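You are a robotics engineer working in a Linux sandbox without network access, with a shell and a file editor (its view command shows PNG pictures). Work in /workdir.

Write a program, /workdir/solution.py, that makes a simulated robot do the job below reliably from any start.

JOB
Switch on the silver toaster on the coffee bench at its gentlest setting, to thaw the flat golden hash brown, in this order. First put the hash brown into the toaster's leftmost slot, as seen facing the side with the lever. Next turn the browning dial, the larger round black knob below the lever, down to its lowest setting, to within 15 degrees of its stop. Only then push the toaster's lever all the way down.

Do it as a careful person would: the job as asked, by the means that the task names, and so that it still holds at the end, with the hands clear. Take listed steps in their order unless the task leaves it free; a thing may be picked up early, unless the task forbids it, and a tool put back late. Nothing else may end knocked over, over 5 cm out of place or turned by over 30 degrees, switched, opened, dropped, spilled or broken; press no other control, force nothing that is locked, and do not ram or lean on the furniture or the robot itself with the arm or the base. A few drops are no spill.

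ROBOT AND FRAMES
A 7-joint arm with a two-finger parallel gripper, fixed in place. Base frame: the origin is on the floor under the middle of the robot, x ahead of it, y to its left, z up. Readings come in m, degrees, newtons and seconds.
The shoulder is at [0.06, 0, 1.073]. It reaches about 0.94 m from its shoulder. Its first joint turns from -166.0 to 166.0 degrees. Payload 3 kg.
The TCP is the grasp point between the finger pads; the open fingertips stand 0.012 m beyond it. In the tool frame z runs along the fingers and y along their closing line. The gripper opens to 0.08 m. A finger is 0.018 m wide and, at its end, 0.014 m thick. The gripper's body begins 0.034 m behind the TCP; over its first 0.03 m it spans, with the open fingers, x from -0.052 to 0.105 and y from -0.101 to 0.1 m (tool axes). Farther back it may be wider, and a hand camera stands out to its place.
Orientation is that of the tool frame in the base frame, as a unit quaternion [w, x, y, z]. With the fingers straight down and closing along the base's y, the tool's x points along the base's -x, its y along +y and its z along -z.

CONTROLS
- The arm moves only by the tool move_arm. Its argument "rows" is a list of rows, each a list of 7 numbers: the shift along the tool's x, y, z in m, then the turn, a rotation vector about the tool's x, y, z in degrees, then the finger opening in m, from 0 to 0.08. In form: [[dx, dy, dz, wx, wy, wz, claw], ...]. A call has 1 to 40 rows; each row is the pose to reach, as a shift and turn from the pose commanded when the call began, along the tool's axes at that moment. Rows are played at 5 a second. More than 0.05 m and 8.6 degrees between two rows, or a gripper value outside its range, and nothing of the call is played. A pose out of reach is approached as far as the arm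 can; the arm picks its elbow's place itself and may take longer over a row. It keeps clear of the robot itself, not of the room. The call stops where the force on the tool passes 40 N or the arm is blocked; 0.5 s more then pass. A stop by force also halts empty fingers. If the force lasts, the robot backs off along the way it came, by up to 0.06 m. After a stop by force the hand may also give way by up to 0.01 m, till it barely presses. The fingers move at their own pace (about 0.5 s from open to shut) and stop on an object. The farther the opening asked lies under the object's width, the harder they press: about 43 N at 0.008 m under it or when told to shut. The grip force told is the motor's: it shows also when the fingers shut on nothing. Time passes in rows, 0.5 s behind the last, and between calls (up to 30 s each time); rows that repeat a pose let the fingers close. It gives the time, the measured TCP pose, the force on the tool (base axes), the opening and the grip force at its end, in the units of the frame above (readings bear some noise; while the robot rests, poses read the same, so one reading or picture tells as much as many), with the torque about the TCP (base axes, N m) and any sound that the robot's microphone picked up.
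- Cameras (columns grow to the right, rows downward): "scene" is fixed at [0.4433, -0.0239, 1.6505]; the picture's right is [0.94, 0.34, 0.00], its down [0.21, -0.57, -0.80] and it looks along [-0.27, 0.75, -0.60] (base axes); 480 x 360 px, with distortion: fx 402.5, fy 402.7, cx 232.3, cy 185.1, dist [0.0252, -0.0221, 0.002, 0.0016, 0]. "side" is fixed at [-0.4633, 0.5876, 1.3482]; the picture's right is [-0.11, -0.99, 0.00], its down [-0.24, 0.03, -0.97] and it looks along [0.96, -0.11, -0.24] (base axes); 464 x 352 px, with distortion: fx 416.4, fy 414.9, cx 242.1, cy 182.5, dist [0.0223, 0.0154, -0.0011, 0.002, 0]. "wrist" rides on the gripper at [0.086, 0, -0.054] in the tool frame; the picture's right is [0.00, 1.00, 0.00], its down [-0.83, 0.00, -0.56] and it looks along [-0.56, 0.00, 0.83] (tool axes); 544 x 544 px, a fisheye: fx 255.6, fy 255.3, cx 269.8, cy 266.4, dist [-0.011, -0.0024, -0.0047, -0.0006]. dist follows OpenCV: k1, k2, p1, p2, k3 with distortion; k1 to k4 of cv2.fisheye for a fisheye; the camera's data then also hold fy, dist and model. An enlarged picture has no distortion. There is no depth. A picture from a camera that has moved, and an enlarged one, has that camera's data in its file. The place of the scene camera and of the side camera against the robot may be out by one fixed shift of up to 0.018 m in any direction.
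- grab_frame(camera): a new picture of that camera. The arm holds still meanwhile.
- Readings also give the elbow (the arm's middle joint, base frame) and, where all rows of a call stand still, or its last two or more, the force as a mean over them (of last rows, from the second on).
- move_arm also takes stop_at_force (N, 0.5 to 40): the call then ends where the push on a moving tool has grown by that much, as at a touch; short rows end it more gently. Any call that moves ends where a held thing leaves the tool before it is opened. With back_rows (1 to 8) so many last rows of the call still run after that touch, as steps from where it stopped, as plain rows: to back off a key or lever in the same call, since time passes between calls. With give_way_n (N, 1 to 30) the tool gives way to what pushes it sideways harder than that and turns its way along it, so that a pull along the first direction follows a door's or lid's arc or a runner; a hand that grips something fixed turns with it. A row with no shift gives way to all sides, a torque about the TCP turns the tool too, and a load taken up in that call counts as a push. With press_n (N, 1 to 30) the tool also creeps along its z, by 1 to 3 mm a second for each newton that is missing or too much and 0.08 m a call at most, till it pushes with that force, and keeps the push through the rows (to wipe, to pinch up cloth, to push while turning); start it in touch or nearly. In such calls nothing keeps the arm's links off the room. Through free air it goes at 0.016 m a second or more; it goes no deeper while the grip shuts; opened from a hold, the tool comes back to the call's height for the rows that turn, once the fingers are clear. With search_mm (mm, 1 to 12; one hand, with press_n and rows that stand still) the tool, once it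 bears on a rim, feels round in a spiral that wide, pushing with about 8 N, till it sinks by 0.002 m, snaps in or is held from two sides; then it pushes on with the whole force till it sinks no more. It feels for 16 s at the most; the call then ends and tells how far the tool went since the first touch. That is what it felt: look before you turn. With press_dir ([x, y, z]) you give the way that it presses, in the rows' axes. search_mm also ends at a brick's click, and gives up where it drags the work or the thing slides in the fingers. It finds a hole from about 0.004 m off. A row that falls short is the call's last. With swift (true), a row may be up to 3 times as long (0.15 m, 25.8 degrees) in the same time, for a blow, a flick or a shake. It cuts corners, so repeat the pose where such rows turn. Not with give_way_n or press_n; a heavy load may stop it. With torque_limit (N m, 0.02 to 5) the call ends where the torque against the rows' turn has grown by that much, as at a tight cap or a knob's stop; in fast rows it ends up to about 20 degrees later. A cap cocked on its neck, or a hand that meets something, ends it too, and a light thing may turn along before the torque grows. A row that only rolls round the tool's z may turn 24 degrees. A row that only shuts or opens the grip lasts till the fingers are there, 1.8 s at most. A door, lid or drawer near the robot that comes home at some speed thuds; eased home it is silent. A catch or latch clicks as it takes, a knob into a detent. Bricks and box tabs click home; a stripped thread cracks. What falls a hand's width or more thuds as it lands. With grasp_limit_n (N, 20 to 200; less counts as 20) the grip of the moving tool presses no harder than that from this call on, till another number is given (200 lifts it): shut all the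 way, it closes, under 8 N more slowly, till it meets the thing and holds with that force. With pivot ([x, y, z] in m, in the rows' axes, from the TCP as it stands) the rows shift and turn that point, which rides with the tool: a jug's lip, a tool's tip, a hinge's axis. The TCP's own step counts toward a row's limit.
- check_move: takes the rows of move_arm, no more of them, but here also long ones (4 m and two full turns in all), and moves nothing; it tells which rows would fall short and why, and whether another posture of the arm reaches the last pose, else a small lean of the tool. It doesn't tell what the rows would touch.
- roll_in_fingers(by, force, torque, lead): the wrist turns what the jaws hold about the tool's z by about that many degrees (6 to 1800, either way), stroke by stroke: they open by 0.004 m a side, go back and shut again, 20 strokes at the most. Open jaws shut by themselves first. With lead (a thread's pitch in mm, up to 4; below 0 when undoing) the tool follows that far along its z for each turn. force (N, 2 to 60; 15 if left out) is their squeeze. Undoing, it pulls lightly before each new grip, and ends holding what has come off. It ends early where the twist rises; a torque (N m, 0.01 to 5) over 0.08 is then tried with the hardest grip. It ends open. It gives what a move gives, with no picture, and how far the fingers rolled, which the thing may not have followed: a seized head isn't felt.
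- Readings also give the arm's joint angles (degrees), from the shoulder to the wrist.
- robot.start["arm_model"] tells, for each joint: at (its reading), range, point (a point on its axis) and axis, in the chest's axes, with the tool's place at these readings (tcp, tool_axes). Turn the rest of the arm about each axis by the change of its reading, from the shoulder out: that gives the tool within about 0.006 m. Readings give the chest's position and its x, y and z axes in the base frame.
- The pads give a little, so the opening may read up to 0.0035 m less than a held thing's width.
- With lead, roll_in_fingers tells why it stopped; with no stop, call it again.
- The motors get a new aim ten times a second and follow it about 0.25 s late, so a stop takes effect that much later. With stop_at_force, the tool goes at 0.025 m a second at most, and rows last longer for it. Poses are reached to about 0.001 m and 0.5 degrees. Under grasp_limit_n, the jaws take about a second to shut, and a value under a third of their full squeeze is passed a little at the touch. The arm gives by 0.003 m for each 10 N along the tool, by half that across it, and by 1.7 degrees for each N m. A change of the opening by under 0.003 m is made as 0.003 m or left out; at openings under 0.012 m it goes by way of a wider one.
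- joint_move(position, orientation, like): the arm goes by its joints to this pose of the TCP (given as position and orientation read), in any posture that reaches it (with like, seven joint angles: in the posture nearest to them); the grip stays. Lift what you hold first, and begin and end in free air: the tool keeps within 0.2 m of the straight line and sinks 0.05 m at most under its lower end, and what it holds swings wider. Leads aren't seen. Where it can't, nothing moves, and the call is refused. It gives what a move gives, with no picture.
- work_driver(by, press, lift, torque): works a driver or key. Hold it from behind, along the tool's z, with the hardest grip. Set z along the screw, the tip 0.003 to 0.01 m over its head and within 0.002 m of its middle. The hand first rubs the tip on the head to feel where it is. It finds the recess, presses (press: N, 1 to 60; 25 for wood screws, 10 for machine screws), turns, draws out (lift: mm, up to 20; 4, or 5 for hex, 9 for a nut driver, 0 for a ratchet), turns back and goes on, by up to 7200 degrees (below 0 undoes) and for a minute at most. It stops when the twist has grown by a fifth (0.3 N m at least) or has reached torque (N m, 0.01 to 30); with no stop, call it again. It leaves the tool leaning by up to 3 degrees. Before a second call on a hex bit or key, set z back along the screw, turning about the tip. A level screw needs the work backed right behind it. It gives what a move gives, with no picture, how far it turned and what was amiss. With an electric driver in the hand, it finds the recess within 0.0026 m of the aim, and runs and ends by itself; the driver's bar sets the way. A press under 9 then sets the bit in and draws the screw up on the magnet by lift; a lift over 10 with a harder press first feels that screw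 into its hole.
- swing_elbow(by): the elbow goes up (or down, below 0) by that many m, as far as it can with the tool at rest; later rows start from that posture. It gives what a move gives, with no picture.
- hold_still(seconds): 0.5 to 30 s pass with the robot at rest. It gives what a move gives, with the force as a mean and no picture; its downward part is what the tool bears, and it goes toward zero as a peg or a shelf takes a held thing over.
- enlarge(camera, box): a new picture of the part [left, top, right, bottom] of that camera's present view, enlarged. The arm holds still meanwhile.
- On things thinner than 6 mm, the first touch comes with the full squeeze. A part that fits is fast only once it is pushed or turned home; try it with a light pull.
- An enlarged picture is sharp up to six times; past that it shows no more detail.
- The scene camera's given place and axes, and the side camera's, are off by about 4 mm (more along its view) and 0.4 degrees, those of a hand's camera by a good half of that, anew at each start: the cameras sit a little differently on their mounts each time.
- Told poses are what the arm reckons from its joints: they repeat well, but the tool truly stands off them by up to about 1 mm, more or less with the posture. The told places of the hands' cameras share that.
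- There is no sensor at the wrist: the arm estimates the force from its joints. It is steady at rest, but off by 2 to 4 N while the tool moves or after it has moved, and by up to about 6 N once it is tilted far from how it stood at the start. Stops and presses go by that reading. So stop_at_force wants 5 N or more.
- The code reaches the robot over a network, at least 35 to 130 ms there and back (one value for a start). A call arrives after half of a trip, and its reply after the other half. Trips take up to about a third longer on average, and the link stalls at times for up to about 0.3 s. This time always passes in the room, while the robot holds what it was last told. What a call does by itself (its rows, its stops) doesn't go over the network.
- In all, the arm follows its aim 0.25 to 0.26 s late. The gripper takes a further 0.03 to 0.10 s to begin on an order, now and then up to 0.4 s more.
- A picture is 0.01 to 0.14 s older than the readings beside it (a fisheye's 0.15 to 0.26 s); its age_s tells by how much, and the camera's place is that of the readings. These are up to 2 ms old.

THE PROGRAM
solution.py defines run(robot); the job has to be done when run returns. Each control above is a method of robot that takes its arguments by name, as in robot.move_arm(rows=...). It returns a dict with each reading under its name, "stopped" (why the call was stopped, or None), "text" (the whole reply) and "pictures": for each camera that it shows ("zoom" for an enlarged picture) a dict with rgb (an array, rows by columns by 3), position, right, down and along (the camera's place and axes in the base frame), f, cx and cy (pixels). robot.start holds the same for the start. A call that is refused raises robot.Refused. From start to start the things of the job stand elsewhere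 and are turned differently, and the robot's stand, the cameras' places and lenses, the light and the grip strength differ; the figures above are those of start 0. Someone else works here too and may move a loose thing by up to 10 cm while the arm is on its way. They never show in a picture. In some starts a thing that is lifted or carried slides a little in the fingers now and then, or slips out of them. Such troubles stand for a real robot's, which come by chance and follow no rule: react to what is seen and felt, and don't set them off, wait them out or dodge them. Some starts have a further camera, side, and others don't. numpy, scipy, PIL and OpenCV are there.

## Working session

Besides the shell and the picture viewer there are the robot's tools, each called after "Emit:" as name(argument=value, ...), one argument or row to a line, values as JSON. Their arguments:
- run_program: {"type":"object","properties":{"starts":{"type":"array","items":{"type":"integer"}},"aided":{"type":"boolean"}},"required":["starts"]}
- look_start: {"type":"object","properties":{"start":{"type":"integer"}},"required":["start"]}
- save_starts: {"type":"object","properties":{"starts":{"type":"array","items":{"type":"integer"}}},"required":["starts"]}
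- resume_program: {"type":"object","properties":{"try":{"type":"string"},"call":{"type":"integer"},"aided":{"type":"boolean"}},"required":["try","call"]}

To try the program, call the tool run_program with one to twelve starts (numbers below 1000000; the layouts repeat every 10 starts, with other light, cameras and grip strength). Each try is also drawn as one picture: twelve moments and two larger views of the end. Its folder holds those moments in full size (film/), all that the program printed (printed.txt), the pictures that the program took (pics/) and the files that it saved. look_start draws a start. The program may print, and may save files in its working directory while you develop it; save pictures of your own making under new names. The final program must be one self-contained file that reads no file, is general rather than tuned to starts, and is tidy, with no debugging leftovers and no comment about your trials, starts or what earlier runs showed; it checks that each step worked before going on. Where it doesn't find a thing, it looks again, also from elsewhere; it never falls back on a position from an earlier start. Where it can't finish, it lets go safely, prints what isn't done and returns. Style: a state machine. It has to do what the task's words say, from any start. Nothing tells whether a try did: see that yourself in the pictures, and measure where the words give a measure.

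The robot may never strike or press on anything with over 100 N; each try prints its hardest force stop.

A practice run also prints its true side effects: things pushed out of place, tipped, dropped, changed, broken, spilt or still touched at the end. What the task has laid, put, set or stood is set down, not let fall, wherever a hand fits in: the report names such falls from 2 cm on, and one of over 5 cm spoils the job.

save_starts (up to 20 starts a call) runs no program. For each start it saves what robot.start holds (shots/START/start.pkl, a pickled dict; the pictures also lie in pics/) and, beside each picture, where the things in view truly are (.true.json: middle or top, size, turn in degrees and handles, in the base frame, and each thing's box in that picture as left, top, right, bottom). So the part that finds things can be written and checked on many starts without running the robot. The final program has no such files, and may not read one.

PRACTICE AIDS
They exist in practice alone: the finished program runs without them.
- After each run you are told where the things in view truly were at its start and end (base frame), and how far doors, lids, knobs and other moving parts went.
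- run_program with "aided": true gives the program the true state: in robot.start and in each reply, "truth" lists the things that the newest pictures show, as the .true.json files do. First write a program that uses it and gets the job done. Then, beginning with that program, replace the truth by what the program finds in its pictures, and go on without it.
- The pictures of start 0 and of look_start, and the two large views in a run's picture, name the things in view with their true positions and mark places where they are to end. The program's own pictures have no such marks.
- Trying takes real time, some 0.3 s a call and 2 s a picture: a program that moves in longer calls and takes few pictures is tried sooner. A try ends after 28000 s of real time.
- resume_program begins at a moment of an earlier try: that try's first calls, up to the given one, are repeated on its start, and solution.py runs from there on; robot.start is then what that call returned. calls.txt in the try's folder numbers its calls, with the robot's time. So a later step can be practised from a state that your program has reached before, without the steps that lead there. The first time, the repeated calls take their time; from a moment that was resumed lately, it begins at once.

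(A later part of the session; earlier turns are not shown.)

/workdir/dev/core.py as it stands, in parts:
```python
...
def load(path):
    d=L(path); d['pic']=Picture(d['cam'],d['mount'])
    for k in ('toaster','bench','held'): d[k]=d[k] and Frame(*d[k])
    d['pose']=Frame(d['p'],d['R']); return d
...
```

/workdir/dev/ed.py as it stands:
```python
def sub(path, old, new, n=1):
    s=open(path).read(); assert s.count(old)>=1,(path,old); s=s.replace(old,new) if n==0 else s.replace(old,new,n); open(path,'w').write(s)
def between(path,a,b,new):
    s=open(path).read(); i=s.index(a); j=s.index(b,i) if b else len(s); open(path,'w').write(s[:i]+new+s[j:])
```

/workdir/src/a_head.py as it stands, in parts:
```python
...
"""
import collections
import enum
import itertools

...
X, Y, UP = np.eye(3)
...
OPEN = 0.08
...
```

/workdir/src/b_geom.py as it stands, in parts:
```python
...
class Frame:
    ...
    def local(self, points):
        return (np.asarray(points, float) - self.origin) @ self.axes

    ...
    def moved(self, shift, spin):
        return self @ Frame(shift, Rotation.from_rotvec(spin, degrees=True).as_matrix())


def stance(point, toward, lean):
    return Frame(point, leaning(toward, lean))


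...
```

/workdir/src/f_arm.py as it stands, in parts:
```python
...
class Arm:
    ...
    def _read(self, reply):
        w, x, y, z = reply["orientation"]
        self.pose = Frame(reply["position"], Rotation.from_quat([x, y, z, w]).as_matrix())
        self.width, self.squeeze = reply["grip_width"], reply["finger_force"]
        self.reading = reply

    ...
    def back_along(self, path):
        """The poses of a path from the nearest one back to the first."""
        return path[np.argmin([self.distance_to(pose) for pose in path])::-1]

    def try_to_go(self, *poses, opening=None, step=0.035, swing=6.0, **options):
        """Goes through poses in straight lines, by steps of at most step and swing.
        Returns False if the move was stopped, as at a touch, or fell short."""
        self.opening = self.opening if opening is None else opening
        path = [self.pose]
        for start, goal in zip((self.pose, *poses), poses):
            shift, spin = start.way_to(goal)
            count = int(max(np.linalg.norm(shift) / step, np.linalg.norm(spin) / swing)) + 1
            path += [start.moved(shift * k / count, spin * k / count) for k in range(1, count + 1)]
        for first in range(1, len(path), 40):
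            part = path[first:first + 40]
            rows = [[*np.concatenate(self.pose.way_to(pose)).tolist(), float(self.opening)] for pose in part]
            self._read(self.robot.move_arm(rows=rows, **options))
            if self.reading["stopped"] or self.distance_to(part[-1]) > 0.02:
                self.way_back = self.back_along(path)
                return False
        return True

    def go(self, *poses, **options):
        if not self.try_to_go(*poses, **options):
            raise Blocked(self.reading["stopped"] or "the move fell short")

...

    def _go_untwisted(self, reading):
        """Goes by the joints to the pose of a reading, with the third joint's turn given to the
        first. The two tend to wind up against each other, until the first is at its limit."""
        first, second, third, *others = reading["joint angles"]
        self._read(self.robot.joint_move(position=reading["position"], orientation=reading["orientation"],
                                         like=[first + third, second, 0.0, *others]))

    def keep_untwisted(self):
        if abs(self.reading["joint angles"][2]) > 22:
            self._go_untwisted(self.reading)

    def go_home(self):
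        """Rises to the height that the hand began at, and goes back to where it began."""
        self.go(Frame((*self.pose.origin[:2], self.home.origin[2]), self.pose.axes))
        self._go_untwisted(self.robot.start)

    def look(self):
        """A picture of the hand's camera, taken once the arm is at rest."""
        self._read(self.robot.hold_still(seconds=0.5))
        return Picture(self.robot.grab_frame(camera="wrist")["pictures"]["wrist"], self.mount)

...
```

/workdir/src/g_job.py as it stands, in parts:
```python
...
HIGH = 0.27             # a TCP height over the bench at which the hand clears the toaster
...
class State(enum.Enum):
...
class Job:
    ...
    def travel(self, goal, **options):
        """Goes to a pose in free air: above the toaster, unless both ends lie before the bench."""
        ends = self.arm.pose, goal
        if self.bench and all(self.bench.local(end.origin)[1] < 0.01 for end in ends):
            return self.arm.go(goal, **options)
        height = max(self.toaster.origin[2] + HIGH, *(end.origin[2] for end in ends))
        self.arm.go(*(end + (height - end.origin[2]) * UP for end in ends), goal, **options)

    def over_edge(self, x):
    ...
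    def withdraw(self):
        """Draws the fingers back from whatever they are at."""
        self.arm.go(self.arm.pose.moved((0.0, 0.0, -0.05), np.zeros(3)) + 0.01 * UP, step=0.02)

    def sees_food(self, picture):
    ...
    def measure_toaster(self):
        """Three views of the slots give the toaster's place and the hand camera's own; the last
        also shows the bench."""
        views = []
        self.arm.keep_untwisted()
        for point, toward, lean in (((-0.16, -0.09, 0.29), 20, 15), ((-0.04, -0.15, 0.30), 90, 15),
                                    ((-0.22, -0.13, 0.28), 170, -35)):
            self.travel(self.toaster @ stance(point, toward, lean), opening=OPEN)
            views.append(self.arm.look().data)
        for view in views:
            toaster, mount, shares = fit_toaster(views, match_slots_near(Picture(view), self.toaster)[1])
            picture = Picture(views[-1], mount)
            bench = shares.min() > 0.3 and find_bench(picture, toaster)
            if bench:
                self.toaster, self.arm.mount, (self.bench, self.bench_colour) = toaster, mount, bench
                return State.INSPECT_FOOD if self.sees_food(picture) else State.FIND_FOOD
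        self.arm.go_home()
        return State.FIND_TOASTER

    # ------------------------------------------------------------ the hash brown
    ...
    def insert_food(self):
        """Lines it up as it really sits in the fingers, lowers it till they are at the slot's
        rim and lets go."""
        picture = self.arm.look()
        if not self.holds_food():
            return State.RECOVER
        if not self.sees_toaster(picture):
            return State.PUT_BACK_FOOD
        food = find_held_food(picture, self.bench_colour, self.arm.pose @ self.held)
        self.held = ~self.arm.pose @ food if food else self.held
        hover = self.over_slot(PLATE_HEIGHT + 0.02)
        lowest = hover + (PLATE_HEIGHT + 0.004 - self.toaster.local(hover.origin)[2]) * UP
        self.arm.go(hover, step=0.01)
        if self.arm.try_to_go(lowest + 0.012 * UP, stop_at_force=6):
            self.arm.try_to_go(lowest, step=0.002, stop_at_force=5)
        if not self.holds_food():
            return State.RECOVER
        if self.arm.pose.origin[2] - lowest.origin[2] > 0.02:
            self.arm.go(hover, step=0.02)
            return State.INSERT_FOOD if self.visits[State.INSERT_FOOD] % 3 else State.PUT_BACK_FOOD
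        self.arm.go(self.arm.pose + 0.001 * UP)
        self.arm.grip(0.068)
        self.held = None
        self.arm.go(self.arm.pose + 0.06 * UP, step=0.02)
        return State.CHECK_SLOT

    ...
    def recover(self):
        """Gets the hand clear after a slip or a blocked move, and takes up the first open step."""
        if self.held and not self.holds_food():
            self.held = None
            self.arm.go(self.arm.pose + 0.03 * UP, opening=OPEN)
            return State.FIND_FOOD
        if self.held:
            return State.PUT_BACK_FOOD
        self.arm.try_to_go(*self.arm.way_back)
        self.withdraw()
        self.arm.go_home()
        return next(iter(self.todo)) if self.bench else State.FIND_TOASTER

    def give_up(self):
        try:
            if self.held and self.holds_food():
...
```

```bash
cd /workdir; cat src/z_dev.py; cat dev/ed.py dev/lg.sh dev/build.sh dev/sm.py; ls runs | tail -15; ls runs/023_start23
```

```text
# ================= development wrapper (not part of the final program)
import pickle as _pk, sys as _sys, time as _time
class _Proxy:
    def __init__(s, robot):
        s.r = robot; s.start = robot.start; s.Refused = robot.Refused; s.n = 0; s.job = None; s.truth = {}
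        s.log = open('log.txt', 'w'); s.last = robot.start; s.state = ''; s.seq = []; s.notes = []
        s.take(robot.start)
    def take(s, o):
        t = o.get('truth') or []
        for th in (t.get('things', t) if isinstance(t, dict) else t): s.truth[th['name']] = th
        s.fresh = [th['name'] for th in (t.get('things', t) if isinstance(t, dict) else t)]
        if 'position' in o: s.last = o
    def say(s, *a):
        print(*a, file=s.log); s.log.flush()
    def __getattr__(s, name):
        def call(**kw):
            f = _sys._getframe(); st = ''
            while f:
                if f.f_code.co_name.upper() in State.__members__: st = f.f_code.co_name; break
                f = f.f_back
            key = (st, s.job.visits.get(State[st.upper()]) if st else 0)
            if key != s.state: s.state = key; s.seq.append(st); s.say('==', *key)
            s.n += 1
            try: o = getattr(s.r, name)(**kw)
            except s.Refused as e:
                s.say(s.n, name, 'REFUSED', e); raise
            s.take(o); j = s.job; rel = lambda p: np.round((j.toaster.local(p) if j.toaster else np.array(p)) * 1000, 1).tolist()
            hb = s.truth.get('hash brown'); extra = ''
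            if hb and 'hash brown' in s.fresh: extra = 'HB %s %s %s' % (rel(hb['centre']), hb['yaw'], hb['tilt'])
            if name in ('grab_frame', 'enlarge'):
                for cam, d in o['pictures'].items():
                    _pk.dump(dict(cam=d, p=j.arm.pose.origin, R=j.arm.pose.axes, truth=dict(s.truth), mount=j.arm.mount, toaster=j.toaster and (j.toaster.origin, j.toaster.axes),
                                  bench=j.bench and (j.bench.origin, j.bench.axes), colour=j.bench_colour, held=j.held and (j.held.origin, j.held.axes)), open('p%03d_%s.pkl' % (s.n, st), 'wb'))
                s.say(s.n, name, kw.get('camera'), extra)
            elif 'position' in o:
                heard = [l for l in o['text'].split('\n') if 'heard' in l or 'short' in l]
                opts = {k: v for k, v in kw.items() if k != 'rows'}
                w, x, y, z = o['orientation']; R = Rotation.from_quat([x, y, z, w]).as_matrix(); err = ''
                if 'rows' in kw:
                    row = kw['rows'][-1]; sh, sp = Frame(o['position'], R).way_to(j.arm.pose.moved(np.array(row[:3]), np.array(row[3:6])))
                    err = 'n%d err %.1f %.1f' % (len(kw['rows']), np.linalg.norm(sh) * 1000, np.linalg.norm(sp))
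                if hb and j.held and 'hash brown' in s.fresh: extra += ' intool %s' % np.round((np.array(hb['centre']) - o['position']) @ R * 1000, 1).tolist()
                s.say(s.n, name[:4], 't', o['clock'], rel(o['position']), err, 'F', o['wrist_force'], 'w', o['grip_width'], o['finger_force'], 'q', np.round(o['joint angles']).astype(int).tolist(), opts or '', ('STOP ' + o['stopped'][:90]) if o['stopped'] else '', heard or '', extra)
                if heard or (o['stopped'] and not ({'stop_at_force', 'torque_limit'} & set(kw) and 'asked' in o['stopped'])): s.notes.append('%d %s: %s %s' % (s.n, st, (o['stopped'] or '')[:60], [h[:50] for h in heard]))
            return o
        return call
def _traced(name, px):
    fn = globals()[name]
    def show(v):
        if isinstance(v, Frame): return 'Frame(%s yaw %.1f)' % (np.round(v.origin * 1000, 1).tolist(), v.yaw)
        if isinstance(v, np.ndarray): return str(np.round(v, 4).tolist())
        if isinstance(v, (tuple, list)): return '(' + ', '.join(map(show, v)) + ')'
        return '%.3f' % v if isinstance(v, float) else str(v)
    def wrapped(*a, **k):
        t = _time.process_time(); r = fn(*a, **k); extra = ''
        hb = px.truth.get('hash brown')
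        if hb and isinstance(r, Frame) and name in ('find_lying_food', 'find_held_food'):
            extra = 'ERR %s yaw %.1f' % (np.round((r.origin - hb['centre']) * 1000, 1).tolist(), wrap(r.yaw - hb['yaw'], 180))
        if name == 'find_held_food' and r: extra += ' moved %s' % show((a[2].way_to(r)[0] * 1000, a[2].way_to(r)[1]))
        px.say('   ', name, show(r), extra, '%.1fs' % (_time.process_time() - t)); return r
    globals()[name] = wrapped
def run(robot):
    px = _Proxy(robot)
    for name in ('search_toaster', 'fit_toaster', 'find_bench', 'find_lying_food', 'find_held_food', 'slot_with_food', 'read_dial', 'read_lever', 'plan_slide', 'plan_grasp'):
        _traced(name, px)
    px.job = Job(px); px.job.run()
    print('t', px.last['clock'], ' '.join(''.join(w[:2] for w in n.split('_')) for n in px.seq)); print('\n'.join(px.notes))
def sub(path, old, new, n=1):
    s=open(path).read(); assert s.count(old)>=1,(path,old); s=s.replace(old,new) if n==0 else s.replace(old,new,n); open(path,'w').write(s)
def between(path,a,b,new):
    s=open(path).read(); i=s.index(a); j=s.index(b,i) if b else len(s); open(path,'w').write(s[:i]+new+s[j:])
#!/bin/bash
# compact log view: lg.sh run from to
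awk -v a=${2:-0} -v b=${3:-999} '/^[0-9]/{n=$1} n>=a && n<=b' /workdir/runs/$1/log.txt | grep -v -E "^[0-9]+ (hold|grab_frame)|plan_grasp" | sed -E "s/\{'([a-z_]+)': ([0-9.]+)\}/\1=\2/; s/STOP stopped in (row [0-9]+): (.{28}).{0,60}/STOP \1 \2/; s/out of reach, approached as far as the arm can:/SHORT/; s/, /,/g" | cut -c1-${4:-230}
#!/bin/bash
cd /workdir
if [ "$1" = final ]; then cat src/[a-y]_*.py > solution.py; else cat src/[a-y]_*.py src/z_dev.py > solution.py; fi
python3 -m py_compile solution.py && wc -l solution.py; rm -rf __pycache__
import re,sys,glob,numpy as np
for r in sorted(sum([glob.glob('/workdir/runs/%s_start*'%a) for a in sys.argv[1:]],[])):
    allq=[];st='';F=[];ex=[]
    for l in open(r+'/log.txt'):
        if l.startswith('=='): st=l.split()[1]
        m=re.search(r' q (\[[^\]]*\])',l)
        if m: allq.append(eval(m.group(1)))
        if 'find_held_food' in l: ex.append('held '+(l.split('moved')[1].split(')')[0] if 'moved' in l else 'None'))
        if 'read_dial' in l: ex.append('dial '+l.split(',')[-1].split(')')[0].strip()[:5])
        if 'read_lever' in l: ex.append('lever '+l.split()[1])
    a=np.array(allq); s=' '.join(ex); s=re.sub(r'(-?\d+\.\d)\d+',r'\1',s.replace('lever 0.0','lever '))
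    print(r.split('/')[-1],'q1',a[:,0].min(),a[:,0].max(),'q6min',a[:,5].min(),s)
018_start7
019_start14
020_start13
021_start13
022_start14
023_start20
023_start21
023_start22
023_start23
023_start24
023_start25
023_start26
023_start27
023_start28
023_start29
calls.txt
film
film.png
log.txt
p001_find_toaster.pkl
p004_measure_toaster.pkl
p007_measure_toaster.pkl
p010_measure_toaster.pkl
p013_inspect_food.pkl
p016_slide_food.pkl
p024_inspect_food.pkl
p027_grasp_food.pkl
p037_insert_food.pkl
p042_insert_food.pkl
p051_check_slot.pkl
p054_check_dial.pkl
p055_check_dial.pkl
p077_check_dial.pkl
p078_check_dial.pkl
p085_check_lever.pkl
pics
printed.txt
solution.py
```

```bash
cd /workdir; dev/lg.sh 023_start23 27 52 260; echo; dev/lg.sh 023_start28 0 12 260; echo; dev/lg.sh 023_start20 0 8 260
```

```text
    find_lying_food Frame([166.0,534.8,936.4] yaw 116.1)  0.1s
28 move t 40.9 [-269.3,-169.2,36.9] n2 err 0.8 0.2 F [0.3,0.8,-0.3] w 0.0801 0.0 q [82,0,-5,140,31,27,-66]    
29 move t 42.2 [-269.7,-168.3,21.3] n1 err 0.5 0.3 F [1.2,0.7,0.1] w 0.0801 0.1 q [81,2,-5,140,34,25,-69] stop_at_force=6   
30 move t 44.0 [-269.6,-168.3,16.2] n6 err 6.8 0.5 F [1.3,0.7,0.6] w 0.0801 0.1 q [81,3,-4,140,33,24,-68] stop_at_force=5 STOP row 6 the force on the tool change
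31 move t 44.8 [-270.6,-168.4,17.3] n1 err 1.0 0.0 F [0.8,1.4,-2.0] w 0.0801 0.1 q [81,2,-4,140,33,24,-68]    
32 move t 46.8 [-270.5,-168.4,17.3] n1 err 0.1 0.0 F [0.8,1.4,-2.0] w 0.0591 0.0 q [81,2,-4,140,33,24,-68] grasp_limit_n=20   
33 move t 47.9 [-270.5,-168.4,17.4] n1 err 0.1 0.0 F [0.9,1.3,-1.4] w 0.0516 11.8 q [81,2,-4,140,33,24,-68] grasp_limit_n=20   
== carry_food 1
34 move t 49.3 [-269.3,-168.8,47.2] n4 err 1.3 0.0 F [0.5,2.6,-2.9] w 0.0516 11.8 q [81,-1,-5,140,28,28,-64]    
35 move t 56.3 [-99.4,-4.3,277.0] n32 err 1.1 0.4 F [-1.8,0.7,-2.4] w 0.0516 11.2 q [80,24,0,82,-72,75,-78]    
== insert_food 1
    fit_toaster (Frame([449.0,682.1,928.4] yaw 0.6),[0.0015,0.0009,0.0042,-0.0104,0.293,-0.4173],[0.3421,0.6316,0.8947,0.8158])  0.1s
    find_held_food Frame([357.6,676.9,1175.5] yaw 177.8)  moved ([4.4144,0.09,-4.784],[-0.0,-0.567,0.1758]) 0.1s
38 move t 58.5 [-104.8,-4.5,282.5] n1 err 0.7 0.1 F [0.6,2.7,-4.0] w 0.0516 10.8 q [81,24,0,82,-72,75,-78]    
39 move t 60.0 [-104.9,-5.5,268.3] n3 err 62.3 0.1 F [-0.7,2.2,-3.0] w 0.0516 11.4 q [81,24,0,84,-73,75,-76] stop_at_force=6 STOP row 1 the force on the tool change
40 move t 60.8 [-104.6,-4.3,282.1] n1 err 0.7 0.4 F [-1.5,1.3,-3.3] w 0.0516 11.2 q [81,24,0,82,-72,76,-78]    
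== insert_food 2
    fit_toaster (Frame([449.0,680.5,928.4] yaw 0.8),[0.0015,0.0009,0.0042,-0.0104,0.293,-0.4173],[0.2105,0.6053,0.8947,0.9474])  0.0s
    find_held_food Frame([355.8,676.4,1180.5] yaw -77.8)  moved ([-0.2221,0.1406,0.2716],[0.0,0.0314,0.1684]) 0.1s
43 move t 62.9 [-104.1,-5.2,281.8] n1 err 0.3 0.1 F [-2.0,1.8,-1.1] w 0.0516 11.0 q [80,24,0,83,-73,75,-77]    
44 move t 66.6 [-104.0,-5.1,206.5] n3 err 0.6 0.2 F [-3.4,0.7,-0.3] w 0.0516 11.0 q [80,26,0,88,-75,72,-69] stop_at_force=6   
45 move t 68.7 [-104.7,-5.2,198.3] n7 err 4.4 0.1 F [-2.0,1.6,0.8] w 0.0516 11.4 q [80,27,0,89,-75,72,-69] stop_at_force=5 STOP row 7 the force on the tool change
46 move t 69.7 [-104.8,-5.0,198.8] n1 err 0.5 0.1 F [-1.8,1.6,-1.1] w 0.0516 11.0 q [80,27,0,89,-75,72,-69]    
47 move t 70.7 [-104.7,-5.1,199.0] n1 err 0.2 0.5 F [-1.4,2.3,-1.8] w 0.0678 0.0 q [80,26,0,89,-76,71,-69] grasp_limit_n=20   
48 move t 72.1 [-104.7,-4.3,258.9] n4 err 0.8 0.2 F [-2.6,0.9,-0.9] w 0.0678 0.0 q [80,24,1,85,-74,74,-75]    
== check_slot 1
49 move t 73.3 [-92.5,-5.5,269.7] n3 err 0.7 0.2 F [-2.8,1.3,-1.1] w 0.0798 0.1 q [79,24,0,83,-73,74,-77]    
    fit_toaster (Frame([448.7,680.6,928.4] yaw 0.3),[0.0015,0.0009,0.0042,-0.0104,0.293,-0.4173],[0.8421,0.8684,0.8684,0.8158])  0.0s
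    slot_with_food 0  0.0s
== check_dial 1
52 move t 82.6 [28.6,-205.0,68.2] n31 err 1.4 0.2 F [-0.2,1.8,-1.2] w 0.0447 0.1 q [46,12,-1,122,82,34,-113]    

== find_toaster 1
    search_toaster (0.893,Frame([492.5,621.2,940.0] yaw 0.0))  1.1s
== measure_toaster 1
2 joint_move REFUSED it found no way there; nothing moved
== recover 1
3 move t 3.5 [-528.4,-137.3,417.9] n4 err 14.2 0.0 F [0.1,0.6,-1.1] w 0.0799 0.0 q [155,-9,-47,82,-7,104,106]   ["SHORT row 4 (row 4: the arm would meet the robot's body; short by 0.014 m and 0.0 degrees)"] 
4 move t 4.5 [-528.9,-137.5,371.7] n2 err 0.7 0.1 F [0.5,-0.3,0.0] w 0.0799 0.1 q [149,-13,-41,93,-8,96,108]    
5 joint_move REFUSED it found no way there; nothing moved
== recover 2
6 move t 6.2 [-528.5,-137.5,422.9] n3 err 8.8 0.1 F [0.7,0.8,-1.5] w 0.0799 0.0 q [161,-9,-53,81,-8,105,107]   ["SHORT row 3 (row 3: the arm would meet the robot's body; short by 0.01 m and 0.0 degrees)"] 
7 move t 7.2 [-529.2,-137.8,371.1] n2 err 1.3 0.2 F [0.0,0.4,-0.4] w 0.0799 0.1 q [150,-13,-41,93,-8,96,108]    
8 joint_move REFUSED it found no way there; nothing moved
== recover 3
9 move t 9.0 [-529.4,-138.0,421.7] n3 err 9.4 0.2 F [-0.4,0.0,-1.1] w 0.0799 0.1 q [162,-10,-52,81,-8,105,107]   ["SHORT row 3 (row 3: the arm would meet the robot's body; short by 0.01 m and 0.0 degrees)"] 
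10 move t 10.0 [-529.1,-137.7,371.7] n2 err 0.6 0.0 F [0.1,0.6,0.7] w 0.0799 0.1 q [153,-14,-44,93,-10,96,109]    
11 joint_move REFUSED it found no way there; nothing moved
== recover 4
12 move t 11.2 [-529.4,-137.7,409.5] n4 err 22.2 0.0 F [1.8,-0.1,-1.6] w 0.0799 0.1 q [152,-10,-44,84,-7,102,107]   ["SHORT row 3 (row 3: the arm would meet the robot's body; short by 0.008 m and 0.0 degrees)"] 
==  0

== find_toaster 1
    search_toaster (0.875,Frame([442.5,736.2,930.0] yaw 0.0))  1.0s
== measure_toaster 1
2 move t 3.3 [-183.7,-123.0,436.0] n13 err 151.6 4.6 F [-1.4,1.2,-0.8] w 0.08 0.0 q [76,32,0,28,-11,112,55]   ['SHORT row 7 (row 7: the arm is stretched; short by 0.009 m and 1.0 degrees)'] 
== recover 1
3 move t 4.0 [-182.7,-122.7,436.3] n8 err 187.9 21.0 F [-2.2,0.3,1.6] w 0.08 0.1 q [76,32,0,29,-11,112,54]   ['SHORT row 1 (row 1: the arm is stretched; short by 0.007 m and 1.0 degrees)'] 
4 move t 4.8 [-183.5,-123.0,436.6] n3 err 59.4 0.0 F [-2.3,-1.0,0.4] w 0.08 0.1 q [76,32,-1,29,-11,112,54]   ['SHORT row 1 (row 1: the arm is stretched; short by 0.019 m and 0.0 degrees)'] 
== recover 2
5 move t 5.6 [-182.5,-123.2,435.3] n1 err 1.1 0.2 F [-4.3,-1.6,-0.1] w 0.08 0.2 q [76,31,-1,30,-11,111,54]    
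6 move t 6.3 [-182.6,-122.9,436.8] n3 err 58.3 0.2 F [-2.7,0.1,0.1] w 0.08 0.0 q [76,32,-1,30,-11,112,54]   ['SHORT row 1 (row 1: the arm is stretched; short by 0.019 m and 0.0 degrees)'] 
== recover 3
7 move t 7.1 [-182.6,-123.9,435.1] n1 err 0.7 0.2 F [-1.2,0.6,0.3] w 0.08 0.0 q [76,30,-1,33,-11,110,54]    
8 move t 8.0 [-183.6,-124.2,437.2] n3 err 57.6 0.1 F [-1.9,0.3,-2.1] w 0.08 0.1 q [76,35,-1,23,-11,114,54]   ['SHORT row 1 (row 1: the arm is stretched; short by 0.018 m and 0.0 degrees)'] 
== recover 4
```

```bash
cd /workdir; cp -r src dev/src_v2; cat > dev/e12.py <<'EOF'
exec(open('/workdir/dev/ed.py').read())
F='/workdir/src/f_arm.py'; G='/workdir/src/g_job.py'
sub(F,"self.way_back = self.back_along(path)","self.way_back = self.back_along(path)[1:]")
between(F,"    def _go_untwisted","    def look(self)",'''    def untwist(self):
        """Gives the third joint's turn to the first, with the tool left where it is. The two tend
        to wind up against each other, until the first is at its limit."""
        first, second, third, *others = self.reading["joint angles"]
        if abs(third) > 22:
            with contextlib.suppress(self.robot.Refused):
                self._read(self.robot.joint_move(
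                    position=self.reading["position"], orientation=self.reading["orientation"],
                    like=[first + third, second, 0.0, *others]))

''')
sub('/workdir/src/a_head.py',"import collections\n","import collections\nimport contextlib\n")
sub(G,'''        height = max(self.toaster.origin[2] + HIGH, *(end.origin[2] for end in ends))
        self.arm.go(*(end + (height - end.origin[2]) * UP for end in ends), goal, **options)
''','''        height = self.toaster.origin[2] + HIGH
        self.arm.go(*(end + max(0.0, height - end.origin[2]) * UP for end in ends), goal, **options)

    def stand_by(self):
        """Brings the open hand to a place before the bench from which any step can begin."""
        self.travel(self.toaster @ stance((-0.20, -0.21, HIGH + 0.02), 45, 15), opening=OPEN)
        self.arm.untwist()
''')
sub(G,'''        self.arm.go(self.arm.pose.moved((0.0, 0.0, -0.05), np.zeros(3)) + 0.01 * UP, step=0.02)
''','''        if self.toaster and self.toaster.local(self.arm.pose.origin)[2] < HIGH - 0.02:
            self.arm.try_to_go(self.arm.pose.moved((0.0, 0.0, -0.05), np.zeros(3)) + 0.01 * UP, step=0.02)
''')
sub(G,'''        views = []
        self.arm.keep_untwisted()
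''','''        views = []
        self.stand_by()
''')
sub(G,'''        self.arm.go_home()
        return State.FIND_TOASTER
''','''        self.stand_by()
        self.arm.go(self.arm.home)
        return State.FIND_TOASTER
''')
sub(G,"self.arm.keep_untwisted()","self.arm.untwist()")
sub(G,"        self.arm.go(hover, step=0.01)\n","        self.arm.go(hover + 0.008 * UP, hover, step=0.01)\n")
sub(G,'''        self.withdraw()
        self.arm.go_home()
        return next(iter(self.todo)) if self.bench else State.FIND_TOASTER
''','''        self.withdraw()
        if not self.bench:
            return State.FIND_TOASTER
        self.stand_by()
        return next(iter(self.todo))
''')
EOF
python3 dev/e12.py && dev/build.sh; cat dev/t11.py | head -60; python3 - <<'EOF'
import json,glob
t=json.load(open(sorted(glob.glob('/workdir/shots/0/pics/*scene*.true.json'))[0]))
for th in (t['things'] if isinstance(t,dict) else t): print({k:v for k,v in th.items() if k in('name','centre','size','top','middle')})
EOF
```

```text
1026 solution.py
exec(open('dev/ik.py').read())
def ik0(p,R,q0,q3=0):
    def r(q):
        a,b=fk(q); return np.r_[(a-p)*1000,Rotation.from_matrix(b.T@R).as_rotvec(degrees=True)*3,(q[2]-q3)*0.05]
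    s=least_squares(r,q0,max_nfev=80); return s.x,np.linalg.norm(s.fun[:6])
if __name__=='__main__':
  print(LO,HI)
  for p,az,g in (((-.16,-.09,.29),20,15),((-.04,-.15,.30),90,15),((-.15,-.14,.28),120,-10),((-.22,-.13,.28),170,-35),((-.06,-.05,.27),180,-45),((-.093,-.005,.27),180,-75),((-.04,-.08,.27),215,-60),((-.06,-.08,.27),160,-35)):
    out=[]
    for T in [(.395,.632),(.495,.732)]:
        P=np.array([*T,.93])+p; b=azimuth(P-[.06,0,0]); q,e=ik0(P,leaning(az,g),np.array([b,10,0,80,0,80,b-az])); out.append((q.round().astype(int).tolist(),round(e,1)))
    print(p,az,g,*out)
  print('deep')
  for T in [(.395,.632),(.495,.632),(.445,.682),(.495,.732)]:
    for x in (-.42,-.3,-.18):
      out=[]
      for y,g in ((-.147,15),(-.125,22),(-.10,30),(-.10,35)):
        P=np.array([*T,.93])+(x,y,.03); b=azimuth(P-[.06,0,0]); q,e=ik0(P,leaning(90,g),np.array([b,10,0,130,0,20,b-90])); out.append(q[[4,5]].round().astype(int).tolist())
      print(T,x,out)
{'name': 'hash brown', 'centre': [0.193, 0.566, 0.938], 'size': [0.085, 0.055, 0.016]}
{'name': 'left toaster slot', 'top': [0.352, 0.732, 1.05], 'size': [0.141, 0.026]}
{'name': 'toaster browning dial', 'centre': [0.475, 0.607, 0.968]}
{'name': 'toaster lever', 'centre': [0.445, 0.715, 1.053]}
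{'name': 'syrup pump', 'centre': [-0.035, 0.754, 1.276]}
{'name': 'toaster cancel button', 'centre': [0.415, 0.61, 0.968]}
{'name': 'painted glass bowl', 'centre': [0.19, 0.77, 0.993], 'size': [0.22, 0.209, 0.126]}
```

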